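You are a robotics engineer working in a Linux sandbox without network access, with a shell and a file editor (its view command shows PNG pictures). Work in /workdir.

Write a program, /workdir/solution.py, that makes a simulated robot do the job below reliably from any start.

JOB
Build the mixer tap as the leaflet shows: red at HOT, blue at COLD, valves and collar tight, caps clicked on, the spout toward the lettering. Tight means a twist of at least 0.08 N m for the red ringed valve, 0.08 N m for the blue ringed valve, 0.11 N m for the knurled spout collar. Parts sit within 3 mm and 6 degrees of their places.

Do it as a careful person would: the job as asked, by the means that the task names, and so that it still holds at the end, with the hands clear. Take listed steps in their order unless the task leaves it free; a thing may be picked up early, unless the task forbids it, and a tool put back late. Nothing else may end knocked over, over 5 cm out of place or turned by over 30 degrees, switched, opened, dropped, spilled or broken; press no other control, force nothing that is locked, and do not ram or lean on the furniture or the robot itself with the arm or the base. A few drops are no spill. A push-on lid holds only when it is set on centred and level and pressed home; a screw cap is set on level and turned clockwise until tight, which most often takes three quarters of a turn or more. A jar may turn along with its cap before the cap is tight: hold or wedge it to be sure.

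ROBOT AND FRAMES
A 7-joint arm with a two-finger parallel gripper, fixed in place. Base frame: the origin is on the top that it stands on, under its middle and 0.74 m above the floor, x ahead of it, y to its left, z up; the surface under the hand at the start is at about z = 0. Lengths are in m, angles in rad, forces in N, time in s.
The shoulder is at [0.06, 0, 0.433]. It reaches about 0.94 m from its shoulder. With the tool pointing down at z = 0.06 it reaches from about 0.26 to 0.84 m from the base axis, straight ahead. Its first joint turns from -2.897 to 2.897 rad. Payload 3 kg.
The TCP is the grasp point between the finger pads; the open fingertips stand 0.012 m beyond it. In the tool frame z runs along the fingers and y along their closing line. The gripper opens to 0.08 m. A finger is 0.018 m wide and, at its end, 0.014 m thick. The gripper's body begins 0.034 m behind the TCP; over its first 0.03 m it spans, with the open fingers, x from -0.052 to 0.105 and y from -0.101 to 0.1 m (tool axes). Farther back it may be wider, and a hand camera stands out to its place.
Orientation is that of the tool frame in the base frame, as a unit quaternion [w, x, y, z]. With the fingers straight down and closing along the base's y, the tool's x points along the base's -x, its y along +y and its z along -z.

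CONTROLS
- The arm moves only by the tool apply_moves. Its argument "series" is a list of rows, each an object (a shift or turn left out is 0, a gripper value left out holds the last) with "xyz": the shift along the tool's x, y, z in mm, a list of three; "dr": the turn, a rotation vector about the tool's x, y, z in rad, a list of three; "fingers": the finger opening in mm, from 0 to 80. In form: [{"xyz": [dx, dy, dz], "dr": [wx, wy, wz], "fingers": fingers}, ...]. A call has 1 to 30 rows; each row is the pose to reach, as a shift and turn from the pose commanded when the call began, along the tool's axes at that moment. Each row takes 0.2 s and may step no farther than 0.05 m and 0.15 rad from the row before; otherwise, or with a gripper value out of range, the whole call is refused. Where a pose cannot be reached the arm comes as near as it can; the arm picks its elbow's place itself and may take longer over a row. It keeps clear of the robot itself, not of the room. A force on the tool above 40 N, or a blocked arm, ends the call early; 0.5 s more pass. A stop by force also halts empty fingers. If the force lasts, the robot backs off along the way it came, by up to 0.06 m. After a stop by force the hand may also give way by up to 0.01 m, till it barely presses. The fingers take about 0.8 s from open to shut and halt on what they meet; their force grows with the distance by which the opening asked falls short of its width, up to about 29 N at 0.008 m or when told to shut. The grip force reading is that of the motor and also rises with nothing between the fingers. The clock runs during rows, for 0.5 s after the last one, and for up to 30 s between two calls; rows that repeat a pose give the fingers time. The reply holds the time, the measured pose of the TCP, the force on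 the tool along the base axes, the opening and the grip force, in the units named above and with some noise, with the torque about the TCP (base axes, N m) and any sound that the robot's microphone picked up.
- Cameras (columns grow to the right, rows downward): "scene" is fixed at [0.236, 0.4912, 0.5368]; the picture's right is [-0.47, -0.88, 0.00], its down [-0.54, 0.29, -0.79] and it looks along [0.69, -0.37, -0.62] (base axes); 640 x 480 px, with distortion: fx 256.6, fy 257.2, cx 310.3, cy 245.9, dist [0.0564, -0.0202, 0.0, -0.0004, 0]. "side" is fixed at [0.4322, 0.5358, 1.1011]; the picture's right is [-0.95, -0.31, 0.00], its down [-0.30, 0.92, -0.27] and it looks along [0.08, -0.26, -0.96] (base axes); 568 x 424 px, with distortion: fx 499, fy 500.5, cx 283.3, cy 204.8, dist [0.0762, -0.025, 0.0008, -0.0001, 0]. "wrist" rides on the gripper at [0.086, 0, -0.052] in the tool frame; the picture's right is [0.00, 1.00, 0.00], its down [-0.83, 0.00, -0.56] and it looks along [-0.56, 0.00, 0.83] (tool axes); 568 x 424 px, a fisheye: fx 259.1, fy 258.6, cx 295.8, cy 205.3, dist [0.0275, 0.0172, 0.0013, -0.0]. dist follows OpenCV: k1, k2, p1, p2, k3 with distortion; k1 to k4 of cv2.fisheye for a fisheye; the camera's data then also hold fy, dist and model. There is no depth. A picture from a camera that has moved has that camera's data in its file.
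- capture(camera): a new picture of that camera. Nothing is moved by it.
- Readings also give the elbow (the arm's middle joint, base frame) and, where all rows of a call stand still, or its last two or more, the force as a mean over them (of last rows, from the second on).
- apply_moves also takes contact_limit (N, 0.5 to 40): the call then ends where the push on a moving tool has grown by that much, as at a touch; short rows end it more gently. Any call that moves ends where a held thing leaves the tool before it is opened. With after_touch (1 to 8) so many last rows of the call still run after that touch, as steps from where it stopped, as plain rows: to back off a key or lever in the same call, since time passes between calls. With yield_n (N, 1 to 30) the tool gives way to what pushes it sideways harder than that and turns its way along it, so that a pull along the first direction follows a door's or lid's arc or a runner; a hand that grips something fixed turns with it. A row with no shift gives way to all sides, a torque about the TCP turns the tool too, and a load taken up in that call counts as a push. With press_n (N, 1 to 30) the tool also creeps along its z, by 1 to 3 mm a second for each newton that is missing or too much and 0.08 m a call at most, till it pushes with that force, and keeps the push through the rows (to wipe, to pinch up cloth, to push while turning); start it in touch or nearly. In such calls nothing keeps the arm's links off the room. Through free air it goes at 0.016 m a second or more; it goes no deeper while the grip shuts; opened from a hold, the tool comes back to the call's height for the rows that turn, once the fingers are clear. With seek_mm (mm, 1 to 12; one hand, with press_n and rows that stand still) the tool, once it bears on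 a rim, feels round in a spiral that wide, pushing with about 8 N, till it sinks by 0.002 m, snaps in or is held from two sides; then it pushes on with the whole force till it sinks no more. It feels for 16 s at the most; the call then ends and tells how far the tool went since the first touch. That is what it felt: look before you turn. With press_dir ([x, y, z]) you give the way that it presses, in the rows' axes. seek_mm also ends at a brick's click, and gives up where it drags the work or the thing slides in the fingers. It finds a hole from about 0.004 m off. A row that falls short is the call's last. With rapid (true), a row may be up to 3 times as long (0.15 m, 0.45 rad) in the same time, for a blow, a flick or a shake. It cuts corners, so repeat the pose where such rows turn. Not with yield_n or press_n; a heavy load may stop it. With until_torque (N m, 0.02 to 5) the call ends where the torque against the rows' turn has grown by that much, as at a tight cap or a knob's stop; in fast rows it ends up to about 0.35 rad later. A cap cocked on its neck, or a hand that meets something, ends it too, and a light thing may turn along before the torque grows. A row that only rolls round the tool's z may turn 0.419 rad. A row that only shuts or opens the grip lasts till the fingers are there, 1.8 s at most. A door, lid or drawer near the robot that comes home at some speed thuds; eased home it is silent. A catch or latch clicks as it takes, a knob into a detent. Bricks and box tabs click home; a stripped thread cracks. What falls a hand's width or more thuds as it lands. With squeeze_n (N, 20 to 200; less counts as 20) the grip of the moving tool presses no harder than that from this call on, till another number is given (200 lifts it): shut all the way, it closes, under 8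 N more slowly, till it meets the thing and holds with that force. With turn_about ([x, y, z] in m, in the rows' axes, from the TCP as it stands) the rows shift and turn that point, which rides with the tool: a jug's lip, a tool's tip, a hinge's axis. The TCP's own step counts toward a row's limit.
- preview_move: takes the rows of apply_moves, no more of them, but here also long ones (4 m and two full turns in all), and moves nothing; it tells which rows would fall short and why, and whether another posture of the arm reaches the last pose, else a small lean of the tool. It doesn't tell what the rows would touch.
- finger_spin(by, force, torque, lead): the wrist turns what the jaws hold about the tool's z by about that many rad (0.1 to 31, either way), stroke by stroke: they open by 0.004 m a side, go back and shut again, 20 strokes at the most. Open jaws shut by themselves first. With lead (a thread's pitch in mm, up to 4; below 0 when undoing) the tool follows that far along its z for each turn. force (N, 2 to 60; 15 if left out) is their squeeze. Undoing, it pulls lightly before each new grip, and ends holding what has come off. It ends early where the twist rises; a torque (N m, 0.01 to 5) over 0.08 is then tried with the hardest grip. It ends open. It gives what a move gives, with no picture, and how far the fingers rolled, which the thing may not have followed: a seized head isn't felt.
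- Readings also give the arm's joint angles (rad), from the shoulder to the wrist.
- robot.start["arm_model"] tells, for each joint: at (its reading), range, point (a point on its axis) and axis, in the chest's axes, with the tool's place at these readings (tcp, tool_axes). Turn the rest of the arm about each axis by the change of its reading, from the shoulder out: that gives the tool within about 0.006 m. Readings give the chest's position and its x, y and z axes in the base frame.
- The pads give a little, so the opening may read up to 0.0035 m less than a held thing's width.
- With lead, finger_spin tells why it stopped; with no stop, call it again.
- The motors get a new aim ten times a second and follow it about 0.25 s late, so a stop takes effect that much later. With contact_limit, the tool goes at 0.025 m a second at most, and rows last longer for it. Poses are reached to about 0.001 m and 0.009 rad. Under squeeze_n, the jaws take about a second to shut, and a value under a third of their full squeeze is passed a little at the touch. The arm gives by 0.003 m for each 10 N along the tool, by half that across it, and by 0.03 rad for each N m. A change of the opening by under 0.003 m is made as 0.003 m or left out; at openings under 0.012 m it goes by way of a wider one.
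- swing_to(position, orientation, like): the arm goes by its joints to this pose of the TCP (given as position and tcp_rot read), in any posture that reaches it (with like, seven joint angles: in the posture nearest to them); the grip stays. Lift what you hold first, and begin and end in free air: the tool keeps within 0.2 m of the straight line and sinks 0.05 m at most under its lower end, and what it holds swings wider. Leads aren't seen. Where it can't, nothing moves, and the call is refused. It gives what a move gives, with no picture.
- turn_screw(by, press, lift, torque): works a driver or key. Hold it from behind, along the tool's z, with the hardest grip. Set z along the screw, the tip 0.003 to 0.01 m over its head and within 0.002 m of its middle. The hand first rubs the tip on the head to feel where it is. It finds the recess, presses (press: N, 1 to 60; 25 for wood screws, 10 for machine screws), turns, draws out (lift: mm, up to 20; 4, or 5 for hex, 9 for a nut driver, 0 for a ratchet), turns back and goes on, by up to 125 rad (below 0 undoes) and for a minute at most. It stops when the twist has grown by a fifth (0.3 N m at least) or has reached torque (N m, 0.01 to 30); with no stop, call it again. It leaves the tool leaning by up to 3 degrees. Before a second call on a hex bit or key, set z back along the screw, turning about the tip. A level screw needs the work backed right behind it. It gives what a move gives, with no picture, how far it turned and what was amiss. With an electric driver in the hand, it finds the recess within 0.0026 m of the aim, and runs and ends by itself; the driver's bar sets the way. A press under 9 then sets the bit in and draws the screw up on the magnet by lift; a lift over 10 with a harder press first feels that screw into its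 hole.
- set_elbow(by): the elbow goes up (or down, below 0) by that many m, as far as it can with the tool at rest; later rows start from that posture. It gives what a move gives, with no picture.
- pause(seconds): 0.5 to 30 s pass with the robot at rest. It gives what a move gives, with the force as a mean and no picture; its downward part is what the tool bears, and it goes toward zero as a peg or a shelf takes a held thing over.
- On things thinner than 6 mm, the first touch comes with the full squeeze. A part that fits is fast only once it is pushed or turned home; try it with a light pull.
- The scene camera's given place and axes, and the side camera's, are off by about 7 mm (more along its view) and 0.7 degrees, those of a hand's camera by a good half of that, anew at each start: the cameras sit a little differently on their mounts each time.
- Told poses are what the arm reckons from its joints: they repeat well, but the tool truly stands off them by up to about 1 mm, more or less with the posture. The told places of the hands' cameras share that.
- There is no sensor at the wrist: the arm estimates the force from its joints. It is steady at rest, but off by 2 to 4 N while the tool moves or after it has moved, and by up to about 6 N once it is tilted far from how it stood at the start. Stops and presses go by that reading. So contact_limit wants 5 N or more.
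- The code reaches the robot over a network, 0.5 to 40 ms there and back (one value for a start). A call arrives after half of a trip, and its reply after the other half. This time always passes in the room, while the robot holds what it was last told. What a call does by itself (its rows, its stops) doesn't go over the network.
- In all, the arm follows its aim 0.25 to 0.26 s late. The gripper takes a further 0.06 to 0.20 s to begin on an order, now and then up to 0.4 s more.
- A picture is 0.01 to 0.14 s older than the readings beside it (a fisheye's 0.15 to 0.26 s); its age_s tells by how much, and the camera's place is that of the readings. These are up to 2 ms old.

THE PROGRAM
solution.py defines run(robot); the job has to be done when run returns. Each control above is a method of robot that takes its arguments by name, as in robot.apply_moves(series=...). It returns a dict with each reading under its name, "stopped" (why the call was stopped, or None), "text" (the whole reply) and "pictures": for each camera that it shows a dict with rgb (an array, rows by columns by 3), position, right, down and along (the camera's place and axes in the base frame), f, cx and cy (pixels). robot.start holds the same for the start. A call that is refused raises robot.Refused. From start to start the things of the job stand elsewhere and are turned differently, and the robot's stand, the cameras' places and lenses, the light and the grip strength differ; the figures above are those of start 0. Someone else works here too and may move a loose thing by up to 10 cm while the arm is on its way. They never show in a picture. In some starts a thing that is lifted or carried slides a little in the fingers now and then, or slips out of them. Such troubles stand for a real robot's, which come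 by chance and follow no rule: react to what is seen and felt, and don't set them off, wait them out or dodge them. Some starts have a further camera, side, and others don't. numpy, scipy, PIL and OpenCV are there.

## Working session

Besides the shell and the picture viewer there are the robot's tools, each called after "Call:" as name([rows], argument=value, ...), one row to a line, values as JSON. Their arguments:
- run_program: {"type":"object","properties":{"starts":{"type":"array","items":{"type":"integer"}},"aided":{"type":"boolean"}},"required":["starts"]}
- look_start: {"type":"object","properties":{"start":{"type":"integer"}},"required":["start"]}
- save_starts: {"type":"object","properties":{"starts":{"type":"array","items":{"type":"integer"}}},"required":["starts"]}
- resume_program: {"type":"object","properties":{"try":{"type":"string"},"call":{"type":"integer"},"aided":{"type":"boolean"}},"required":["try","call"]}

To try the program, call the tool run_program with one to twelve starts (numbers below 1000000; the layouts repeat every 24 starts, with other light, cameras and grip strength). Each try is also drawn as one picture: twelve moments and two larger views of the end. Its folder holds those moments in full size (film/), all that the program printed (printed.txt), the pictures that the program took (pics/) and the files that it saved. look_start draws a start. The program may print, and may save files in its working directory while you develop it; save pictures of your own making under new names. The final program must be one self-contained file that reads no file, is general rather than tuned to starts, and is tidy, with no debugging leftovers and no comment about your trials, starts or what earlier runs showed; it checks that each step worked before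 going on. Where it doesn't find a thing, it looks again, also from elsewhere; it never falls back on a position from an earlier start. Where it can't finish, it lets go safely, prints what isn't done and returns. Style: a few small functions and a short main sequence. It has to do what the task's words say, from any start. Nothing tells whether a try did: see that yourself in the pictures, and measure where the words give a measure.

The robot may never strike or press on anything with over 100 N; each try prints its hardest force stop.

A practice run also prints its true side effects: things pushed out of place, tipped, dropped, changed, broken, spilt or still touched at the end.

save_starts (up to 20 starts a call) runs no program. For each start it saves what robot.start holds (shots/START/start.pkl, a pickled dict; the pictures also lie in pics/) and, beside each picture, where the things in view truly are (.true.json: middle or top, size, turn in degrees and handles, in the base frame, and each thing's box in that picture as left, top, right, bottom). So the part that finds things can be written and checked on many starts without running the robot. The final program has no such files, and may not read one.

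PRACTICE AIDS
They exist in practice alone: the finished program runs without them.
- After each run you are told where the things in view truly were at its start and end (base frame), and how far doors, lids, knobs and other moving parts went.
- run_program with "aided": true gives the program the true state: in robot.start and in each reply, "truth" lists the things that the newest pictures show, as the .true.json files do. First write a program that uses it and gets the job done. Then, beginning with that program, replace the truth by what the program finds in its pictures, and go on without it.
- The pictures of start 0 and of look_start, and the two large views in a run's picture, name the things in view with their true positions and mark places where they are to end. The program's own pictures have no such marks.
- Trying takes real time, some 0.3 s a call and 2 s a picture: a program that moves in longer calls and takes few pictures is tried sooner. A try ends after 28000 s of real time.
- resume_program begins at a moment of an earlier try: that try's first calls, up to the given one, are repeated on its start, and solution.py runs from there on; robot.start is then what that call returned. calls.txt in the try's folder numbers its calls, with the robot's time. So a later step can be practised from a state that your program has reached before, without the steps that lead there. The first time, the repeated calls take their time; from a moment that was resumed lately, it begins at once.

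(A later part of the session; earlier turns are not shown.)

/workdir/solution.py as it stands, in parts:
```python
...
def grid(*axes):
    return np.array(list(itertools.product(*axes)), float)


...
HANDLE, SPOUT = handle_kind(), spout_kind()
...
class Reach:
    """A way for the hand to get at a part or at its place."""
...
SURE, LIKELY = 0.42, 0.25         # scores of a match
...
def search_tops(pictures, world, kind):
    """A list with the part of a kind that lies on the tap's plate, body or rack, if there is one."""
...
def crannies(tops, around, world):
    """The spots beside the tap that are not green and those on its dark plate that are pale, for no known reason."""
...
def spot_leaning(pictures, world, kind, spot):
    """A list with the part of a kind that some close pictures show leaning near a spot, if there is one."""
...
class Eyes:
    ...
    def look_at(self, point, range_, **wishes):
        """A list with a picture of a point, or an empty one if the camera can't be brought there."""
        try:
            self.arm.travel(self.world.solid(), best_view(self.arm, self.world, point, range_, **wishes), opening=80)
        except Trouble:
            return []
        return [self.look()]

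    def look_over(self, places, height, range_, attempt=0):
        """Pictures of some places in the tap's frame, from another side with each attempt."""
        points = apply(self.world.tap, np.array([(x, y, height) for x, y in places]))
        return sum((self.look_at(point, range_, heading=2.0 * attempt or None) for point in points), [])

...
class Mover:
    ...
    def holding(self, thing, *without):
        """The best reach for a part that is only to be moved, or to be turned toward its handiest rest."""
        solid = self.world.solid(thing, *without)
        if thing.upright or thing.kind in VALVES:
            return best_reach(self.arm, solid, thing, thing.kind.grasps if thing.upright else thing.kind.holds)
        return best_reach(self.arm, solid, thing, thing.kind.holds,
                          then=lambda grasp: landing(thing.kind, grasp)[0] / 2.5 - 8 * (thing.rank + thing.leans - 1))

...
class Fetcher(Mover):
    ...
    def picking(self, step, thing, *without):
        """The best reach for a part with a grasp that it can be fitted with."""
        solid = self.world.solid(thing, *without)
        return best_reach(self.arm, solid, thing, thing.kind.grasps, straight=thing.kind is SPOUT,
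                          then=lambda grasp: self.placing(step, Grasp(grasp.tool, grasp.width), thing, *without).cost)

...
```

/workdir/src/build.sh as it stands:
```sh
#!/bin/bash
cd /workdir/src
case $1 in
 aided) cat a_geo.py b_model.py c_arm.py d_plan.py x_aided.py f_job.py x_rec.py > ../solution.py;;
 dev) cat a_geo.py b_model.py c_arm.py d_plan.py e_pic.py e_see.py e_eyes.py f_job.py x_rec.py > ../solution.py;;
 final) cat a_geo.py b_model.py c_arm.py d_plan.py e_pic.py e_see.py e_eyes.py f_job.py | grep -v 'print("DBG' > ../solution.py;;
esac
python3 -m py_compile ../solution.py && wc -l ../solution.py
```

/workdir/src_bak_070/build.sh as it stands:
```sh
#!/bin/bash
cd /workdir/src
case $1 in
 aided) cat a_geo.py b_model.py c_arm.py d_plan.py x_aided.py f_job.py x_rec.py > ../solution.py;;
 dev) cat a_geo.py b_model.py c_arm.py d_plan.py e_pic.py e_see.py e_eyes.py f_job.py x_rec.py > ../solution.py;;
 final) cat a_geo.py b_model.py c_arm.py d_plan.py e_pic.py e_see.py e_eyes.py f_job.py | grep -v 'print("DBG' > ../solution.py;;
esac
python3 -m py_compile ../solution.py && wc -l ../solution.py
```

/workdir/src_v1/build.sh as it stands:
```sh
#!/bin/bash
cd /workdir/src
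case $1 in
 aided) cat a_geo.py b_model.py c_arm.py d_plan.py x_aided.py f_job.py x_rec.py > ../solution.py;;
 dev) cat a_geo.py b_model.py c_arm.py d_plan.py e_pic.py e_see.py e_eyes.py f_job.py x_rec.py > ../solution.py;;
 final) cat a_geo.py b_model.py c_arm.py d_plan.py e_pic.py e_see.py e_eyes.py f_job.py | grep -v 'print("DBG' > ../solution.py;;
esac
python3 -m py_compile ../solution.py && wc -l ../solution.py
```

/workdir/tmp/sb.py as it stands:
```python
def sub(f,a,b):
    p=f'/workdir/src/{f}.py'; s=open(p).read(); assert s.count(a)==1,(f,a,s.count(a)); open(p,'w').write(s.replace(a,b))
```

Call:
run_program(starts=[2,4,11,14], aided=true)

```text
start 2: the program ran to its end; ended at 1062 s after 487 calls; force stops 0; side effects: none; picture: runs/073_start2/film.png
truly, at the start (base frame, m): valve shroud middle [0.468, 0.34, 0.012], turned 32.0 degrees; cross handle middle [0.839, 0.177, 0.009], turned 109.0 degrees; valve shroud middle [0.331, -0.104, 0.012], turned 106.0 degrees; cross handle middle [0.354, 0.216, 0.009], turned 94.0 degrees; spout bush middle [0.639, 0.379, 0.02], turned -57.0 degrees; swan neck spout middle [0.558, -0.086, 0.106], turned -45.0 degrees; red ringed valve middle [0.705, -0.039, 0.011], turned 94.0 degrees; red handle cap middle [0.778, 0.4, 0.007], turned 37.0 degrees; blue ringed valve middle [0.622, 0.05, 0.011], turned -40.0 degrees; blue handle cap middle [0.485, -0.023, 0.007], turned 147.0 degrees; knurled spout collar middle [0.356, -0.009, 0.014], turned 111.0 degrees
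truly, at the end (base frame, m): 
h:84z29/1/648s h:133z20/0/266s | cpu 318

start 4: the program ran to its end; ended at 956 s after 418 calls; force stops 0; side effects: none; picture: runs/073_start4/film.png
truly, at the start (base frame, m): valve shroud middle [0.404, 0.18, 0.012], turned -82.0 degrees; cross handle middle [0.489, 0.085, 0.009], turned -51.0 degrees; valve shroud middle [0.696, 0.094, 0.012], turned -75.0 degrees; cross handle middle [0.658, 0.005, 0.009], turned -176.0 degrees; spout bush middle [0.269, 0.252, 0.02], turned -36.0 degrees; swan neck spout middle [0.816, 0.355, 0.106], turned 90.0 degrees; red ringed valve middle [0.52, 0.407, 0.011], turned 117.0 degrees; red handle cap middle [0.366, 0.365, 0.007], turned -136.0 degrees; blue ringed valve middle [0.698, 0.402, 0.011], turned -115.0 degrees; blue handle cap middle [0.847, 0.185, 0.007], turned 124.0 degrees; knurled spout collar middle [0.825, 0.002, 0.014], turned 76.0 degrees
truly, at the end (base frame, m): valve shroud middle [0.404, 0.18, 0.012], turned -82.0 degrees; cross handle middle [0.52, 0.02, 0.009], turned -47.0 degrees; valve shroud middle [0.696, 0.094, 0.012], turned -75.0 degrees; cross handle middle [0.658, 0.005, 0.009], turned -176.0 degrees; spout bush middle [0.269, 0.252, 0.02], turned -36.0 degrees; swan neck spout middle [0.816, 0.355, 0.106], turned 90.0 degrees; red ringed valve middle [0.52, 0.407, 0.011], turned 117.0 degrees; red handle cap middle [0.366, 0.365, 0.007], turned -136.0 degrees; blue ringed valve middle [0.698, 0.402, 0.011], turned -115.0 degrees; blue handle cap middle [0.847, 0.185, 0.007], turned 124.0 degrees; knurled spout collar middle [0.825, 0.002, 0.014], turned 76.0 degrees
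h:65z21/2/808s | cpu 316

start 11: the program ran to its end; ended at 1080 s after 497 calls; force stops 0; side effects: none; picture: runs/073_start11/film.png
truly, at the start (base frame, m): valve shroud middle [0.16, 0.534, 0.012], turned 166.0 degrees; cross handle middle [0.343, 0.631, 0.009], turned 57.0 degrees; valve shroud middle [0.163, 0.376, 0.012], turned -138.0 degrees; cross handle middle [0.186, 0.102, 0.009], turned 134.0 degrees; spout bush middle [0.276, 0.749, 0.02], turned 54.0 degrees; swan neck spout middle [0.455, 0.084, 0.106], turned 0.0 degrees; red ringed valve middle [0.507, 0.331, 0.011], turned -150.0 degrees; red handle cap middle [0.303, 0.531, 0.007], turned 13.0 degrees; blue ringed valve middle [0.501, 0.292, 0.011], turned -159.0 degrees; blue handle cap middle [0.3, 0.069, 0.007], turned -29.0 degrees; knurled spout collar middle [0.245, -0.033, 0.014], turned 137.0 degrees
truly, at the end (base frame, m): valve shroud middle [0.16, 0.534, 0.012], turned 166.0 degrees; cross handle middle [0.119, 0.46, 0.009], turned 131.0 degrees; valve shroud middle [0.163, 0.376, 0.012], turned -138.0 degrees; cross handle middle [0.186, 0.102, 0.009], turned 134.0 degrees; spout bush middle [0.276, 0.749, 0.02], turned 54.0 degrees; swan neck spout middle [0.455, 0.084, 0.106], turned 0.0 degrees; red ringed valve middle [0.507, 0.331, 0.011], turned -150.0 degrees; red handle cap middle [0.303, 0.531, 0.007], turned 13.0 degrees; blue ringed valve middle [0.501, 0.292, 0.011], turned -159.0 degrees; blue handle cap middle [0.3, 0.069, 0.007], turned -29.0 degrees; knurled spout collar middle [0.278, 0.023, 0.014], turned 141.0 degrees
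h:109z22/0/299s h:140z20/0/306s h:50z24/0/267s | cpu 237

start 14: the program ran to its end; ended at 1028 s after 498 calls; force stops 0; side effects: none; picture: runs/073_start14/film.png
truly, at the start (base frame, m): valve shroud middle [0.323, 0.242, 0.012], turned 112.0 degrees; cross handle middle [0.084, 0.324, 0.009], turned 13.0 degrees; valve shroud middle [0.44, 0.314, 0.012], turned -21.0 degrees; cross handle middle [0.537, 0.676, 0.009], turned -151.0 degrees; spout bush middle [0.411, 0.375, 0.02], turned -160.0 degrees; swan neck spout middle [0.397, 0.687, 0.106], turned 135.0 degrees; red ringed valve middle [0.246, 0.468, 0.011], turned 129.0 degrees; red handle cap middle [0.254, 0.222, 0.007], turned 161.0 degrees; blue ringed valve middle [0.285, 0.639, 0.011], turned 128.0 degrees; blue handle cap middle [0.474, 0.622, 0.007], turned 160.0 degrees; knurled spout collar middle [0.649, 0.497, 0.014], turned -38.0 degrees; leaflet middle [-0.019, 0.557, 0.133], turned 44.0 degrees
truly, at the end (base frame, m): valve shroud middle [0.323, 0.242, 0.012], turned 112.0 degrees; cross handle middle [0.28, 0.098, 0.009], turned -135.0 degrees; valve shroud middle [0.44, 0.314, 0.012], turned -21.0 degrees; cross handle middle [0.537, 0.676, 0.009], turned -151.0 degrees; spout bush middle [0.411, 0.375, 0.02], turned -160.0 degrees; swan neck spout middle [0.397, 0.687, 0.106], turned 135.0 degrees; red ringed valve middle [0.244, 0.464, 0.011], turned 118.0 degrees; red handle cap middle [0.254, 0.222, 0.007], turned 161.0 degrees; blue ringed valve middle [0.285, 0.639, 0.011], turned 128.0 degrees; blue handle cap middle [0.474, 0.622, 0.007], turned 160.0 degrees; knurled spout collar middle [0.649, 0.497, 0.014], turned -38.0 degrees
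h:109z24/0/276s h:76z22/0/369s h:37z19/0/178s | cpu 241
```

```bash
cd /workdir; f(){ sed 's/\[[0-9]*\]//g' runs/073_start$1/log.txt | awk '/== dropped/{p=1} /== fetch/{p=0} p' | grep -E "dropped|leaning|again|grip|slid |laid|event" | awk '!(/leaning/ && $0 ~ / 0\.[0-2][0-9]* | 0 None/)' | cut -c5-68 ; }; f 2; f 4; f 11 | grep -E "grip|again"; f 14 | grep -E "grip|again"; cd tmp; python3 - <<'E'
from sb import sub
sub('e_see','''    return [thing] if score > SURE else []''','''    return [thing] if score > SURE - 0.04 else []''')
E
cd ..; src/build.sh final; python3 tmp/lint.py; awk 'length>120' solution.py; diff tmp/solution_070.py solution.py
```

```text
== dropped handle 84 [633.  40.  29.] [[75. 99. 29.]]
leaning handle [637.  43.  24.] 0.42 (array([634.,  40.,  29.]),
leaning handle [680. -12.  24.] 0.31 (array([675., -35.,  24.]),
again there is no room to grip the handle 
leaning handle [629.  56.  24.] 0.43 (array([634.,  40.,  29.]),
grip handle 11.6 10 cost 7.2 tilt 26 [ 0.4  0.8 -0.3  2.  -0.8  
laid handle [474. 248.   9.] 34 0.1
grip handle 28.1 29 cost 0.2 tilt 0 [ 0.7  0.8 -0.1  2.2  0.6  0
laid handle [474. 248.   9.] 0 0.5
== dropped handle 133 [666.  90.  20.] [[16. 87. 20.]]
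leaning handle [671.  96.  24.] 0.54 (array([666.,  90.,  20.]),
grip handle 44.0 44 cost 3.4 tilt 11 [-0.1  0.9  0.3  1.8 -0.1  
laid handle [474. 248.   9.] 4 0.8
grip handle 28.2 29 cost 0.2 tilt 0 [ 0.3  0.8  0.1  2.2 -0.6  0
laid handle [474. 248.   9.] 0 0.5
== dropped handle 65 [529. 303.  21.] [[-71.  82.  21.]]
leaning handle [552. 307.  24.] 0.35 (array([528., 304.,  21.]),
leaning handle [549. 304.  24.] 0.35 (array([529., 305.,  21.]),
leaning handle [528. 310.  24.] 0.46 (array([529., 304.,  21.]),
grip handle 36.7 29 cost 6.7 tilt 33 [ 0.9  1.  -0.2  1.7 -0.3  
again the fingers did not get round the handle 
grip handle 38.5 29 cost 1.9 tilt 18 [ 0.8  0.9 -0.1  1.8 -0.1  
again the fingers did not get round the handle 
leaning handle [528. 312.  24.] 0.53 (array([527., 313.,  16.]),
grip handle 29.4 29 cost 1.8 tilt 16 [ 0.8  0.9 -0.1  1.9 -0.1  
laid handle [519.  21.   9.] 0 0.1
grip handle 43.9 44 cost 6.7 tilt 8 [ 0.9  0.7 -0.   2.4  0.6 -0
grip handle 28.2 29 cost 0.2 tilt 0 [ 1.1  0.8  0.2  2.2 -1.   0
grip handle 44.2 44 cost 8.1 tilt 17 [ 0.5  0.8  0.1  2.6 -0.2 -
grip handle 28.2 29 cost 0.2 tilt 0 [ 1.3  0.8  0.   2.3 -0.5  0
grip handle 44.2 44 cost 5.0 tilt 24 [ 0.4  0.7  0.2  2.3  2.   
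grip handle 28.2 29 cost 0.2 tilt 0 [ 1.3  0.8  0.1  2.3 -0.6  0
grip handle 11.5 10 cost 11.7 tilt 12 [ 1.5  1.  -0.3  1.8  1.  
grip handle 28.2 29 cost 0.1 tilt 0 [ 0.5  1.   0.1  1.7 -0.2  0
grip handle 44.2 44 cost 5.0 tilt 10 [ 0.9  0.9  0.2  1.9  0.1  
grip handle 28.2 29 cost 0.2 tilt 0 [ 0.3  1.   0.3  1.7 -0.5  0
grip handle 23.7 29 cost 6.6 tilt 15 [ 1.6  0.9 -0.4  1.9  0.8  
2194 ../solution.py
[(19, 'rake'), (20, 'fallen_spouts'), (20, 'match'), (21, 'best_spot'), (22, 'spot_leaflet'), (24, 'build'), (26, 'searches'), (27, 'best_reach')] 212
[] False []
326a327,337
> def handle_holds():
>     """Grasps for a handle that leans in a narrow place: across two neighbouring knobs, or on a single one."""
>     pairs = [Grasp(spin(np.pi / 4) @ pose((17, 0, 9)) @ leaning(lean) @ spin(turn) @ pose((side, 0, depth - 12)), 44,
>                    3 - depth / 3 + abs(side) / 4)
>              for lean, turn, side, depth in grid((20, 36, 50, 65, 78), (0, np.pi), (0, -4, 4), (3.5, 6))]
>     singles = [Grasp(pose((24.5, 0, 9), (roll, 0, 0)) @ leaning(lean) @ spin(turn) @ lift(depth - 12), 10,
>                      5 - depth / 3)
>                for roll, lean, turn, depth in grid((0, -0.6, 0.6, -1, 1), (15, 35, 55, 75), (0, np.pi), (3.5, 6))]
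>     return turning_holds(57, 9) + pairs + singles
> 
> 
333,334c344,345
<     return Kind("handle", [(12.5, 0, None), (12.5, 18, None), (5.7, 18, PLAIN)],
<                 [*map(between_arms, from_above(2.5, 29)[:5] + from_above(5, 29, 0.5)), *from_above(4, 57, 2)],
---
>     grasps = [*map(between_arms, from_above(2.5, 29)[:5] + from_above(5, 29, 0.5)), *from_above(4, 57, 2)]
>     return Kind("handle", [(12.5, 0, None), (12.5, 18, None), (5.7, 18, PLAIN)], grasps, grasps + handle_holds(),
400a412,416
>     def leans(self):
>         """Whether something props it up, off all those rests."""
>         return abs(np.radians(self.kind.tilts) - np.arccos(np.clip(self.pose[2, 2], -1, 1))).min() > 0.1
> 
>     @property
817,818c833,834
<     options = []
<     for (rank, tilt), error in itertools.product(enumerate(kind.tilts), (0, -4, 4, -8, 8, -12, 12)):
---
>     options, errors = [], (0, -4, 4, -8, 8, -12, 12) + (22, 34) * (kind is HANDLE)
>     for (rank, tilt), error in itertools.product(enumerate(kind.tilts), errors):
1072,1073c1088,1089
<     def bare(self, solid):
<         """The mask of the pixels that see the table's plane past the hand and a solid."""
---
>     def bare(self, solid, level=0):
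>         """The mask of the pixels that see a level plane past the hand and a solid."""
1075c1091
<         spots = self.hit(np.mgrid[1:width:3, 1:height:3].T, 0)
---
>         spots = self.hit(np.mgrid[1:width:3, 1:height:3].T, level)
1113c1129
<     if not painted or kind is SPOUT:
---
>     if not painted or kind is SPOUT or kind.chrome and Thing(kind, place).leans:
1263d1278
<         propped = kind in VALVES and thing.lies and abs(place[2, 2]) > 0.1
1265c1280,1281
<         spreads = [3, 3, 3 * propped, 0, 0.2 * propped, 0.15 * (thing.lies or kind.symmetry < 24)]
---
>         spreads = [3, 3, 3 * thing.leans, 0.2 * (thing.leans and kind not in VALVES), 0.2 * thing.leans,
>                    0.15 * (thing.lies or kind.symmetry < 24)]
1352a1369,1411
> def stand_out(pictures, kind, place, world, reach=20, spread=1.5):
>     """The match near a pose that stands out most from those that the tap's long, straight edges feign."""
>     steps = np.arange(-reach, reach + 1, 2)
>     shifts = grid(steps, steps, [0]) @ world.tap[:3, :3].T
>     scores = match(pictures, kind, place, world.solid(), shifts, spread).reshape(len(steps), -1) ** 2
>     scores -= np.maximum(scores.mean(0), scores.mean(1, keepdims=True))
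>     return Thing(kind, pose(shifts[scores.argmax()]) @ place, score=np.sqrt(max(scores.max(), 0)))
> 
> 
> def slants(kind):
>     """The poses about its middle in which a part may lean against something."""
>     rolls = spins(16)[:4 if kind is HANDLE else 1] @ lift(-kind.height / 2)
>     tilts = np.radians(np.arange(13, 92 if kind in (HANDLE, BUSH) else 180, 13))      # these two have like ends
>     return [turn @ pose(turn=(0, -tilt, 0)) @ roll for tilt in tilts
>             for turn, roll in itertools.product(spins(int(28 * np.sin(tilt)) + 2), rolls)]
> 
> 
> def crannies(tops, around, world):
>     """The spots beside the tap that are not green and those on its dark plate that are pale, for no known reason."""
>     solid, fixture = world.solid(), moved(world.tap, FIXTURE)
>     spots = [spot + 12 * UP for spot, _ in patches(tops + around, PLAIN, solid) if distance(fixture, spot[None]) < 35]
>     for picture in tops:
>         plate, tone = picture.bare(solid, PLATE_TOP + 1) & ~picture.bare(fixture[:1]), picture.tone.min(-1)
>         if plate.any():
>             pale = (plate & (tone > 1.6 * np.median(tone[plate]))) * (1 - picture.paint[..., GREEN])
>             spots += list(picture.hit(picture.blobs(blur(pale, 2) > 0.55, 200, 3000), PLATE_TOP + 15))
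>     return [spot for k, spot in enumerate(spots) if all(norm(spot - other) > 20 for other in spots[:k])]
> 
> 
> def spot_leaning(pictures, world, kind, spot):
>     """A list with the part of a kind that some close pictures show leaning near a spot, if there is one."""
>     solid, options = world.solid(), []
>     for picture in pictures:
>         guesses = [stand_out([picture], kind, pose(spot) @ slant, world) for slant in slants(kind)]
>         depths = np.outer(np.arange(-20, 31, 1.5), picture.eye - spot) / norm(picture.eye - spot)
>         for guess in sorted(guesses, key=lambda guess: -guess.score)[:10]:
>             thing = polish(pictures, hunt(pictures, kind, [guess.pose], solid, depths), solid)
>             if gap(solid, thing.points) > -4:
>                 options.append((stand_out(pictures, kind, thing.pose, world, 12, 1).score, thing))
>     score, thing = likeliest(options, default=(0, None))
>     return [thing] if score > SURE - 0.04 else []
> 
> 
1557c1616
<         """Look ever harder for a kind of part: below the hand, all over the table, among its likes and on the tap.
---
>         """Look ever harder for a kind of part: below the hand, all over the table, among its likes, on and by the tap.
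1568c1627,1628
<             self.update(self.fill_gaps(self.tour(attempt)))
---
>             pictures = self.fill_gaps(self.tour(attempt))
>             self.update(pictures)
1573,1574c1633,1640
<         world.things += search_tops(self.look_over(grid((-100, 100), (-45, 90)), 40, 200, attempt), world, kind)
<         yield SURE
---
>             tops = self.look_over(grid((-100, 100), (-45, 90)), 40, 200, attempt)
>             world.things += search_tops(tops, world, kind)
>             yield SURE
>             for spot in crannies(tops, pictures, world):
>                 views = self.look_at(spot, 150, slant=0.35)
>                 views += self.look_at(spot, 150, slant=0.35, avoid=[view.eye for view in views])
>                 world.things += spot_leaning(views, world, kind, spot)
>                 yield SURE
1740c1806
<         if thing.upright or not thing.rank:
---
>         if thing.upright or thing.kind in VALVES:
1743c1809
<                           then=lambda grasp: landing(thing.kind, grasp)[0] / 2.5 - 8 * (thing.rank - 1))
---
>                           then=lambda grasp: landing(thing.kind, grasp)[0] / 2.5 - 8 * (thing.rank + thing.leans - 1))
1870c1936
<         if thing.kind in VALVES and abs(thing.pose[2, 2]) > 0.1:
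---
>         if thing.kind in VALVES and abs(thing.pose[2, 2]) > 0.1 or thing.leans and cost < 20:
```

```bash
cd /workdir/tmp; python3 - <<'E'
from sb import sub
sub('f_job','''            pick, hold = self.picking(step, thing), Reach() if thing.upright else self.holding(thing)
''','''            askew = thing.kind is HANDLE and thing.lies     # only a flat one settles square between the fingers
            pick = Reach() if askew else self.picking(step, thing)
            hold = Reach() if thing.upright else self.holding(thing)
''')
sub('e_eyes','''            print("DBG search tops")
            tops = self.look_over(grid((-100, 100), (-45, 90)), 40, 200, attempt)
            world.things += search_tops(tops, world, kind)
            yield SURE
            for spot in crannies(tops, pictures, world):
                views = self.look_at(spot, 150, slant=0.35)
                views += self.look_at(spot, 150, slant=0.35, avoid=[view.eye for view in views])
                world.things += spot_leaning(views, world, kind, spot)
                yield SURE
''','''            yield from self.searches_at_tap(kind, pictures, attempt)

    def searches_at_tap(self, kind, around, attempt):
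        """Look for a kind of part on the tap's tops, and leaning wherever these or some pictures around it show more."""
        print("DBG search tops")
        world, tops = self.world, self.look_over(grid((-100, 100), (-45, 90)), 40, 200, attempt)
        world.things += search_tops(tops, world, kind)
        yield SURE
        for spot in crannies(tops, around, world):
            views = self.look_at(spot, 150, slant=0.35)
            views += self.look_at(spot, 150, slant=0.35, avoid=[view.eye for view in views])
            world.things += spot_leaning(views, world, kind, spot)
            yield SURE
''')
sub('e_eyes','''Look for a kind of part on the tap's tops, and leaning wherever these or some pictures around it show more.''','''Look for a kind of part that lies on the tap or leans against it, given some pictures from around it.''')
sub('e_eyes','''among its likes, on and by the tap.''','''among its likes and at the tap.''')
E
cd ..; src/build.sh final; python3 tmp/lint.py; awk 'length>120' solution.py; grep -c DBG solution.py
```

```text
2200 ../solution.py
[(19, 'rake'), (19, 'searches'), (20, 'fallen_spouts'), (20, 'match'), (21, 'best_spot'), (22, 'spot_leaflet'), (24, 'build'), (27, 'best_reach')] 213
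[] False []
0
```

Call:
run_program(starts=[261])

```text
start 261: the program ran to its end; ended at 856 s after 455 calls; force stops 0; side effects: none; picture: runs/074_start261/film.png
truly, at the start (base frame, m): valve shroud middle [0.831, 0.299, 0.012], turned 106.0 degrees; cross handle middle [0.616, 0.377, 0.009], turned 33.0 degrees; valve shroud middle [0.522, 0.345, 0.012], turned 44.0 degrees; cross handle middle [0.373, -0.151, 0.009], turned -28.0 degrees; spout bush middle [0.786, 0.254, 0.02], turned 79.0 degrees; swan neck spout middle [0.522, -0.05, 0.106], turned -45.0 degrees; red ringed valve middle [0.74, 0.103, 0.011], turned 134.0 degrees; red handle cap middle [0.758, 0.199, 0.007], turned 108.0 degrees; blue ringed valve middle [0.609, 0.107, 0.011], turned 135.0 degrees; blue handle cap middle [0.445, 0.035, 0.007], turned -12.0 degrees; knurled spout collar middle [0.246, 0.215, 0.014], turned 144.0 degrees
truly, at the end (base frame, m): valve shroud middle [0.644, 0.262, 0.086], turned 91.0 degrees; cross handle middle [0.644, 0.262, 0.107], turned -47.0 degrees; valve shroud middle [0.517, 0.134, 0.086], turned 0.0 degrees; cross handle middle [0.517, 0.135, 0.107], turned 45.0 degrees; spout bush middle [0.58, 0.198, 0.071], turned 106.0 degrees; swan neck spout middle [0.536, 0.24, 0.162], turned -134.0 degrees; red ringed valve middle [0.643, 0.262, 0.089], turned 16.0 degrees; red handle cap middle [0.643, 0.262, 0.123], turned 138.0 degrees; blue ringed valve middle [0.516, 0.134, 0.089], turned -90.0 degrees; blue handle cap middle [0.516, 0.134, 0.123], turned -27.0 degrees; knurled spout collar middle [0.58, 0.198, 0.082], turned 130.0 degrees
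The tap is built.
```

```bash
cd /workdir && cp solution.py tmp/solution_074.py && cp -r src src_bak_074 && wc -l solution.py && python3 tmp/lint.py; awk 'length>120' solution.py | head; grep -n "DBG" solution.py | head
```

```text
2200 solution.py
[(19, 'rake'), (19, 'searches'), (20, 'fallen_spouts'), (20, 'match'), (21, 'best_spot'), (22, 'spot_leaflet'), (24, 'build'), (27, 'best_reach')] 213
[] False []
```

Call:
run_program(starts=[266,267,268,269,270,271,272,273,274,277,278,279])

```text
start 266: the program ran to its end; ended at 955 s after 506 calls; force stops 0; side effects: none; picture: runs/075_start266/film.png
truly, at the start (base frame, m): valve shroud middle [0.468, 0.34, 0.012], turned 32.0 degrees; cross handle middle [0.839, 0.177, 0.009], turned 109.0 degrees; valve shroud middle [0.331, -0.104, 0.012], turned 106.0 degrees; cross handle middle [0.354, 0.216, 0.009], turned 94.0 degrees; spout bush middle [0.639, 0.379, 0.02], turned -57.0 degrees; swan neck spout middle [0.558, -0.086, 0.106], turned -45.0 degrees; red ringed valve middle [0.705, -0.039, 0.011], turned 94.0 degrees; red handle cap middle [0.778, 0.4, 0.007], turned 37.0 degrees; blue ringed valve middle [0.622, 0.05, 0.011], turned -40.0 degrees; blue handle cap middle [0.485, -0.023, 0.007], turned 147.0 degrees; knurled spout collar middle [0.356, -0.009, 0.014], turned 111.0 degrees
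truly, at the end (base frame, m): valve shroud middle [0.678, 0.226, 0.086], turned -14.0 degrees; cross handle middle [0.679, 0.227, 0.107], turned 44.0 degrees; valve shroud middle [0.551, 0.099, 0.086], turned 151.0 degrees; cross handle middle [0.552, 0.099, 0.107], turned 45.0 degrees; spout bush middle [0.615, 0.162, 0.071], turned -73.0 degrees; swan neck spout middle [0.573, 0.206, 0.163], turned -136.0 degrees; red ringed valve middle [0.679, 0.226, 0.089], turned 18.0 degrees; red handle cap middle [0.679, 0.226, 0.123], turned 23.0 degrees; blue ringed valve middle [0.552, 0.099, 0.089], turned 48.0 degrees; blue handle cap middle [0.552, 0.099, 0.123], turned 162.0 degrees; knurled spout collar middle [0.615, 0.163, 0.082], turned 126.0 degrees
The tap is built.

start 267: the program ran to its end; ended at 926 s after 496 calls; force stops 0; side effects: none; picture: runs/075_start267/film.png
truly, at the start (base frame, m): valve shroud middle [0.758, -0.303, 0.012], turned 28.0 degrees; cross handle middle [0.796, -0.166, 0.009], turned -180.0 degrees; valve shroud middle [0.09, -0.317, 0.012], turned -116.0 degrees; cross handle middle [0.221, -0.255, 0.009], turned -111.0 degrees; spout bush middle [0.616, -0.102, 0.02], turned -88.0 degrees; swan neck spout middle [0.234, -0.405, 0.106], turned -90.0 degrees; red ringed valve middle [0.545, -0.377, 0.011], turned 37.0 degrees; red handle cap middle [0.577, -0.147, 0.007], turned 140.0 degrees; blue ringed valve middle [0.416, -0.446, 0.011], turned 87.0 degrees; blue handle cap middle [0.221, -0.324, 0.007], turned 103.0 degrees; knurled spout collar middle [0.124, -0.215, 0.014], turned -28.0 degrees
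truly, at the end (base frame, m): valve shroud middle [0.54, -0.271, 0.086], turned 89.0 degrees; cross handle middle [0.54, -0.27, 0.107], turned -180.0 degrees; valve shroud middle [0.36, -0.269, 0.086], turned -86.0 degrees; cross handle middle [0.36, -0.27, 0.107], turned 180.0 degrees; spout bush middle [0.45, -0.271, 0.071], turned -90.0 degrees; swan neck spout middle [0.449, -0.209, 0.162], turned -179.0 degrees; red ringed valve middle [0.54, -0.27, 0.089], turned -119.0 degrees; red handle cap middle [0.54, -0.27, 0.123], turned 126.0 degrees; blue ringed valve middle [0.36, -0.27, 0.089], turned -136.0 degrees; blue handle cap middle [0.36, -0.27, 0.123], turned 133.0 degrees; knurled spout collar middle [0.45, -0.27, 0.082], turned 18.0 degrees
The tap is built.

start 268: the program ran to its end; ended at 990 s after 536 calls; force stops 0; side effects: none; picture: runs/075_start268/film.png
truly, at the start (base frame, m): valve shroud middle [0.404, 0.18, 0.012], turned -82.0 degrees; cross handle middle [0.489, 0.085, 0.009], turned -51.0 degrees; valve shroud middle [0.696, 0.094, 0.012], turned -75.0 degrees; cross handle middle [0.658, 0.005, 0.009], turned -176.0 degrees; spout bush middle [0.269, 0.252, 0.02], turned -36.0 degrees; swan neck spout middle [0.816, 0.355, 0.106], turned 90.0 degrees; red ringed valve middle [0.52, 0.407, 0.011], turned 117.0 degrees; red handle cap middle [0.366, 0.365, 0.007], turned -136.0 degrees; blue ringed valve middle [0.698, 0.402, 0.011], turned -115.0 degrees; blue handle cap middle [0.847, 0.185, 0.007], turned 124.0 degrees; knurled spout collar middle [0.825, 0.002, 0.014], turned 76.0 degrees
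truly, at the end (base frame, m): valve shroud middle [0.51, 0.22, 0.086], turned -97.0 degrees; cross handle middle [0.51, 0.22, 0.107], turned 0.0 degrees; valve shroud middle [0.691, 0.22, 0.086], turned -60.0 degrees; cross handle middle [0.69, 0.22, 0.107], turned -178.0 degrees; spout bush middle [0.6, 0.22, 0.07], turned -80.0 degrees; swan neck spout middle [0.601, 0.16, 0.163], turned 1.0 degrees; red ringed valve middle [0.51, 0.22, 0.089], turned 0.0 degrees; red handle cap middle [0.51, 0.22, 0.123], turned -151.0 degrees; blue ringed valve middle [0.69, 0.22, 0.089], turned -150.0 degrees; blue handle cap middle [0.69, 0.22, 0.123], turned 94.0 degrees; knurled spout collar middle [0.6, 0.22, 0.082], turned 61.0 degrees
The tap is built.

start 269: the program ran to its end; ended at 892 s after 469 calls; force stops 0; side effects: none; picture: runs/075_start269/film.png
truly, at the start (base frame, m): valve shroud middle [0.456, 0.039, 0.012], turned -152.0 degrees; cross handle middle [0.275, 0.305, 0.009], turned -148.0 degrees; valve shroud middle [0.544, 0.061, 0.012], turned -57.0 degrees; cross handle middle [0.74, 0.133, 0.009], turned -86.0 degrees; spout bush middle [0.409, 0.102, 0.02], turned -21.0 degrees; swan neck spout middle [0.716, 0.355, 0.106], turned 90.0 degrees; red ringed valve middle [0.465, 0.399, 0.011], turned 93.0 degrees; red handle cap middle [0.275, 0.167, 0.007], turned -114.0 degrees; blue ringed valve middle [0.531, 0.31, 0.011], turned -90.0 degrees; blue handle cap middle [0.775, 0.266, 0.007], turned 148.0 degrees; knurled spout collar middle [0.792, 0.031, 0.014], turned -42.0 degrees; leaflet middle [0.34, 0.557, 0.133], turned -4.0 degrees
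truly, at the end (base frame, m): valve shroud middle [0.41, 0.22, 0.086], turned -138.0 degrees; cross handle middle [0.41, 0.22, 0.107], turned 178.0 degrees; valve shroud middle [0.59, 0.22, 0.086], turned -75.0 degrees; cross handle middle [0.59, 0.22, 0.107], turned -92.0 degrees; spout bush middle [0.5, 0.22, 0.07], turned -36.0 degrees; swan neck spout middle [0.5, 0.159, 0.163], turned 0.0 degrees; red ringed valve middle [0.41, 0.22, 0.089], turned -2.0 degrees; red handle cap middle [0.41, 0.22, 0.123], turned -130.0 degrees; blue ringed valve middle [0.59, 0.22, 0.089], turned -135.0 degrees; blue handle cap middle [0.59, 0.22, 0.123], turned 118.0 degrees; knurled spout collar middle [0.5, 0.22, 0.082], turned -60.0 degrees
Trying again: the shroud is not where it was
The tap is built.

start 270: the program ran to its end; ended at 1297 s after 646 calls; force stops 0; side effects: none; picture: runs/075_start270/film.png
truly, at the start (base frame, m): valve shroud middle [0.405, 0.422, 0.012], turned -67.0 degrees; cross handle middle [0.728, 0.254, 0.009], turned -144.0 degrees; valve shroud middle [0.288, -0.028, 0.012], turned 125.0 degrees; cross handle middle [0.353, 0.221, 0.009], turned 129.0 degrees; spout bush middle [0.786, 0.437, 0.02], turned -52.0 degrees; swan neck spout middle [0.452, -0.121, 0.106], turned -45.0 degrees; red ringed valve middle [0.646, 0.116, 0.011], turned 81.0 degrees; red handle cap middle [0.762, 0.37, 0.007], turned -35.0 degrees; blue ringed valve middle [0.545, 0.037, 0.011], turned -63.0 degrees; blue handle cap middle [0.378, -0.072, 0.007], turned 106.0 degrees; knurled spout collar middle [0.299, -0.187, 0.014], turned -61.0 degrees
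truly, at the end (base frame, m): valve shroud middle [0.573, 0.192, 0.086], turned -124.0 degrees; cross handle middle [0.573, 0.191, 0.107], turned -136.0 degrees; valve shroud middle [0.445, 0.064, 0.086], turned 142.0 degrees; cross handle middle [0.446, 0.064, 0.107], turned 46.0 degrees; spout bush middle [0.509, 0.127, 0.07], turned 121.0 degrees; swan neck spout middle [0.466, 0.17, 0.163], turned -135.0 degrees; red ringed valve middle [0.573, 0.191, 0.089], turned -116.0 degrees; red handle cap middle [0.573, 0.191, 0.123], turned -21.0 degrees; blue ringed valve middle [0.445, 0.064, 0.089], turned 89.0 degrees; blue handle cap middle [0.445, 0.064, 0.123], turned 135.0 degrees; knurled spout collar middle [0.509, 0.127, 0.082], turned -36.0 degrees
Trying again: the blue valve slipped out of the fingers
Trying again: the fingers did not get round the handle
Trying again: the bush slipped out of the fingers
Trying again: the collar slipped out of the fingers
Trying again: the collar is not where it was
The tap is built.

start 271: the program ran to its end; ended at 883 s after 458 calls; force stops 0; side effects: none; picture: runs/075_start271/film.png
truly, at the start (base frame, m): valve shroud middle [0.776, 0.122, 0.012], turned 138.0 degrees; cross handle middle [0.577, 0.389, 0.009], turned 174.0 degrees; valve shroud middle [0.396, -0.196, 0.012], turned 7.0 degrees; cross handle middle [0.522, 0.291, 0.009], turned 74.0 degrees; spout bush middle [0.827, 0.328, 0.02], turned -136.0 degrees; swan neck spout middle [0.522, -0.121, 0.106], turned -45.0 degrees; red ringed valve middle [0.704, 0.06, 0.051], turned -135.0 degrees; red handle cap middle [0.841, 0.286, 0.007], turned -146.0 degrees; blue ringed valve middle [0.7, -0.013, 0.011],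 turned 117.0 degrees; blue handle cap middle [0.362, 0.029, 0.007], turned -126.0 degrees; knurled spout collar middle [0.328, 0.099, 0.014], turned -161.0 degrees; leaflet middle [0.89, -0.035, 0.133], turned -138.0 degrees
truly, at the end (base frame, m): valve shroud middle [0.643, 0.191, 0.086], turned 168.0 degrees; cross handle middle [0.644, 0.191, 0.107], turned 135.0 degrees; valve shroud middle [0.516, 0.064, 0.086], turned 97.0 degrees; cross handle middle [0.516, 0.064, 0.107], turned 44.0 degrees; spout bush middle [0.58, 0.127, 0.071], turned 105.0 degrees; swan neck spout middle [0.536, 0.17, 0.162], turned -133.0 degrees; red ringed valve middle [0.643, 0.191, 0.089], turned -105.0 degrees; red handle cap middle [0.643, 0.191, 0.123], turned 169.0 degrees; blue ringed valve middle [0.516, 0.064, 0.089], turned -109.0 degrees; blue handle cap middle [0.516, 0.064, 0.123], turned -127.0 degrees; knurled spout collar middle [0.58, 0.127, 0.082], turned -160.0 degrees
The tap is built.

start 272: the program ran to its end; ended at 995 s after 517 calls; force stops 0; side effects: none; picture: runs/075_start272/film.png
truly, at the start (base frame, m): valve shroud middle [0.11, 0.45, 0.012], turned 42.0 degrees; cross handle middle [0.189, 0.141, 0.009], turned -91.0 degrees; valve shroud middle [0.734, 0.361, 0.012], turned -5.0 degrees; cross handle middle [0.499, 0.175, 0.009], turned 81.0 degrees; spout bush middle [0.403, 0.158, 0.02], turned 150.0 degrees; swan neck spout middle [0.616, 0.455, 0.106], turned 90.0 degrees; red ringed valve middle [0.39, 0.512, 0.011], turned 111.0 degrees; red handle cap middle [0.145, 0.286, 0.007], turned 101.0 degrees; blue ringed valve middle [0.442, 0.516, 0.011], turned -56.0 degrees; blue handle cap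 middle [0.661, 0.389, 0.007], turned -42.0 degrees; knurled spout collar middle [0.657, 0.302, 0.014], turned 27.0 degrees; leaflet middle [0.331, 0.653, 0.133], turned -4.0 degrees
truly, at the end (base frame, m): valve shroud middle [0.31, 0.319, 0.086], turned 27.0 degrees; cross handle middle [0.49, 0.32, 0.107], turned -1.0 degrees; valve shroud middle [0.49, 0.32, 0.086], turned 85.0 degrees; cross handle middle [0.31, 0.32, 0.107], turned 91.0 degrees; spout bush middle [0.4, 0.321, 0.07], turned 150.0 degrees; swan neck spout middle [0.4, 0.259, 0.162], turned 0.0 degrees; red ringed valve middle [0.31, 0.32, 0.089], turned 15.0 degrees; red handle cap middle [0.31, 0.32, 0.123], turned 86.0 degrees; blue ringed valve middle [0.49, 0.32, 0.089], turned -101.0 degrees; blue handle cap middle [0.49, 0.32, 0.123], turned -88.0 degrees; knurled spout collar middle [0.4, 0.32, 0.082], turned 43.0 degrees
Trying again: the red valve is not where it was
Trying again: the handle slipped out of the fingers
The tap is built.

start 273: the program ran to its end; ended at 889 s after 472 calls; force stops 0; side effects: none; picture: runs/075_start273/film.png
truly, at the start (base frame, m): valve shroud middle [0.814, 0.085, 0.012], turned -178.0 degrees; cross handle middle [0.432, 0.345, 0.009], turned -116.0 degrees; valve shroud middle [0.462, 0.208, 0.012], turned -86.0 degrees; cross handle middle [0.345, 0.051, 0.009], turned 52.0 degrees; spout bush middle [0.632, 0.313, 0.02], turned -161.0 degrees; swan neck spout middle [0.522, -0.121, 0.106], turned -45.0 degrees; red ringed valve middle [0.755, 0.035, 0.011], turned -75.0 degrees; red handle cap middle [0.756, 0.241, 0.007], turned 173.0 degrees; blue ringed valve middle [0.691, -0.032, 0.011], turned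 109.0 degrees; blue handle cap middle [0.405, 0.006, 0.007], turned -71.0 degrees; knurled spout collar middle [0.43, -0.076, 0.014], turned 36.0 degrees
truly, at the end (base frame, m): valve shroud middle [0.644, 0.191, 0.086], turned 167.0 degrees; cross handle middle [0.644, 0.191, 0.107], turned -136.0 degrees; valve shroud middle [0.516, 0.064, 0.086], turned -90.0 degrees; cross handle middle [0.516, 0.064, 0.107], turned 43.0 degrees; spout bush middle [0.58, 0.127, 0.07], turned 154.0 degrees; swan neck spout middle [0.536, 0.169, 0.163], turned -134.0 degrees; red ringed valve middle [0.643, 0.191, 0.089], turned -135.0 degrees; red handle cap middle [0.643, 0.191, 0.123], turned -157.0 degrees; blue ringed valve middle [0.516, 0.064, 0.089], turned -90.0 degrees; blue handle cap middle [0.516, 0.064, 0.123], turned -57.0 degrees; knurled spout collar middle [0.58, 0.127, 0.082], turned 81.0 degrees
The tap is built.

start 274: the program ran to its end; ended at 1154 s after 559 calls; force stops 0; side effects: none; picture: runs/075_start274/film.png
truly, at the start (base frame, m): valve shroud middle [0.241, 0.072, 0.012], turned 129.0 degrees; cross handle middle [0.359, 0.125, 0.009], turned -63.0 degrees; valve shroud middle [0.833, 0.002, 0.012], turned 47.0 degrees; cross handle middle [0.646, -0.019, 0.009], turned -143.0 degrees; spout bush middle [0.503, -0.015, 0.02], turned 148.0 degrees; swan neck spout middle [0.816, 0.255, 0.106], turned 90.0 degrees; red ringed valve middle [0.615, 0.307, 0.011], turned 55.0 degrees; red handle cap middle [0.29, 0.213, 0.007], turned 149.0 degrees; blue ringed valve middle [0.63, 0.255, 0.051], turned 0.0 degrees; blue handle cap middle [0.851, 0.147, 0.007], turned -161.0 degrees; knurled spout collar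 middle [0.857, 0.2, 0.014], turned -7.0 degrees; leaflet middle [0.47, 0.45, 0.133], turned -1.0 degrees
truly, at the end (base frame, m): valve shroud middle [0.51, 0.12, 0.086], turned 129.0 degrees; cross handle middle [0.51, 0.12, 0.107], turned -90.0 degrees; valve shroud middle [0.69, 0.12, 0.086], turned 17.0 degrees; cross handle middle [0.69, 0.12, 0.107], turned -90.0 degrees; spout bush middle [0.6, 0.12, 0.07], turned 163.0 degrees; swan neck spout middle [0.601, 0.06, 0.163], turned 0.0 degrees; red ringed valve middle [0.51, 0.12, 0.089], turned 45.0 degrees; red handle cap middle [0.51, 0.12, 0.123], turned 119.0 degrees; blue ringed valve middle [0.69, 0.12, 0.089], turned -15.0 degrees; blue handle cap middle [0.69, 0.12, 0.123], turned 152.0 degrees; knurled spout collar middle [0.6, 0.12, 0.082], turned 9.0 degrees
Trying again: the red valve slipped out of the fingers
Trying again: the red valve slipped out of the fingers
Trying again: there is no room to grip the collar
Trying again: there is no room to grip the collar
The tap is built.

start 277: the program ran to its end; ended at 899 s after 468 calls; force stops 0; side effects: none; picture: runs/075_start277/film.png
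truly, at the start (base frame, m): valve shroud middle [0.424, 0.313, 0.012], turned -42.0 degrees; cross handle middle [0.712, 0.217, 0.009], turned 8.0 degrees; valve shroud middle [0.361, 0.14, 0.012], turned 141.0 degrees; cross handle middle [0.261, 0.073, 0.009], turned -9.0 degrees; spout bush middle [0.628, 0.293, 0.02], turned 74.0 degrees; swan neck spout middle [0.452, -0.192, 0.106], turned -45.0 degrees; red ringed valve middle [0.657, -0.083, 0.011], turned -149.0 degrees; red handle cap middle [0.698, 0.042, 0.007], turned -179.0 degrees; blue ringed valve middle [0.602, -0.122, 0.011], turned 111.0 degrees; blue handle cap middle [0.38, -0.154, 0.007], turned -165.0 degrees; knurled spout collar middle [0.278, -0.139, 0.014], turned 61.0 degrees; leaflet middle [0.776, -0.149, 0.133], turned -132.0 degrees
truly, at the end (base frame, m): valve shroud middle [0.573, 0.12, 0.086], turned -44.0 degrees; cross handle middle [0.573, 0.12, 0.107], turned 43.0 degrees; valve shroud middle [0.446, -0.007, 0.086], turned 96.0 degrees; cross handle middle [0.446, -0.007, 0.107], turned -45.0 degrees; spout bush middle [0.51, 0.056, 0.071], turned 15.0 degrees; swan neck spout middle [0.465, 0.099, 0.162], turned -134.0 degrees; red ringed valve middle [0.573, 0.12, 0.089], turned -31.0 degrees; red handle cap middle [0.573, 0.12, 0.123], turned -149.0 degrees; blue handle cap middle [0.445, -0.007, 0.123], turned -120.0 degrees; knurled spout collar middle [0.509, 0.057, 0.082], turned 91.0 degrees
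The tap is built.

start 278: the program ran to its end; ended at 914 s after 480 calls; force stops 0; side effects: none; picture: runs/075_start278/film.png
truly, at the start (base frame, m): valve shroud middle [0.323, 0.242, 0.012], turned 112.0 degrees; cross handle middle [0.084, 0.324, 0.009], turned 13.0 degrees; valve shroud middle [0.44, 0.314, 0.012], turned -21.0 degrees; cross handle middle [0.537, 0.676, 0.009], turned -151.0 degrees; spout bush middle [0.411, 0.375, 0.02], turned -160.0 degrees; swan neck spout middle [0.397, 0.687, 0.106], turned 135.0 degrees; red ringed valve middle [0.246, 0.468, 0.011], turned 129.0 degrees; red handle cap middle [0.254, 0.222, 0.007], turned 161.0 degrees; blue ringed valve middle [0.285, 0.639, 0.011], turned 128.0 degrees; blue handle cap middle [0.474, 0.622, 0.007], turned 160.0 degrees; knurled spout collar middle [0.649, 0.497, 0.014], turned -38.0 degrees; leaflet middle [-0.019, 0.557, 0.133], turned 44.0 degrees
truly, at the end (base frame, m): valve shroud middle [0.276, 0.374, 0.086], turned 142.0 degrees; cross handle middle [0.276, 0.375, 0.107], turned -45.0 degrees; valve shroud middle [0.404, 0.501, 0.086], turned -5.0 degrees; cross handle middle [0.404, 0.502, 0.107], turned -136.0 degrees; spout bush middle [0.339, 0.439, 0.07], turned -145.0 degrees; swan neck spout middle [0.382, 0.396, 0.163], turned 45.0 degrees; red ringed valve middle [0.276, 0.375, 0.089], turned 45.0 degrees; red handle cap middle [0.276, 0.375, 0.123], turned 176.0 degrees; blue ringed valve middle [0.403, 0.502, 0.089], turned -104.0 degrees; blue handle cap middle [0.403, 0.502, 0.123], turned -155.0 degrees; knurled spout collar middle [0.34, 0.438, 0.082], turned -8.0 degrees
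The tap is built.

start 279: the program ran to its end; ended at 884 s after 461 calls; force stops 0; side effects: none; picture: runs/075_start279/film.png
truly, at the start (base frame, m): valve shroud middle [0.748, 0.239, 0.012], turned -135.0 degrees; cross handle middle [0.487, 0.427, 0.009], turned -123.0 degrees; valve shroud middle [0.252, 0.224, 0.012], turned 168.0 degrees; cross handle middle [0.346, 0.324, 0.009], turned 153.0 degrees; spout bush middle [0.748, 0.315, 0.02], turned -79.0 degrees; swan neck spout middle [0.487, -0.015, 0.106], turned -45.0 degrees; red ringed valve middle [0.679, 0.116, 0.011], turned -37.0 degrees; red handle cap middle [0.811, 0.361, 0.007], turned 22.0 degrees; blue ringed valve middle [0.619, 0.117, 0.051], turned -135.0 degrees; blue handle cap middle [0.349, 0.092, 0.007], turned 36.0 degrees; knurled spout collar middle [0.349, 0.021, 0.014], turned -140.0 degrees
truly, at the end (base frame, m): valve shroud middle [0.608, 0.297, 0.086], turned -135.0 degrees; cross handle middle [0.609, 0.297, 0.107], turned -135.0 degrees; valve shroud middle [0.481, 0.17, 0.086], turned 138.0 degrees; cross handle middle [0.481, 0.169, 0.107], turned 134.0 degrees; spout bush middle [0.545, 0.233, 0.07], turned -36.0 degrees; swan neck spout middle [0.502, 0.276, 0.163], turned -135.0 degrees; red ringed valve middle [0.608, 0.297, 0.089], turned 15.0 degrees; red handle cap middle [0.608, 0.297, 0.123], turned 22.0 degrees; blue ringed valve middle [0.481, 0.17, 0.089], turned -150.0 degrees; blue handle cap middle [0.481, 0.17, 0.123], turned 51.0 degrees; knurled spout collar middle [0.544, 0.233, 0.082], turned -110.0 degrees
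The tap is built.
```

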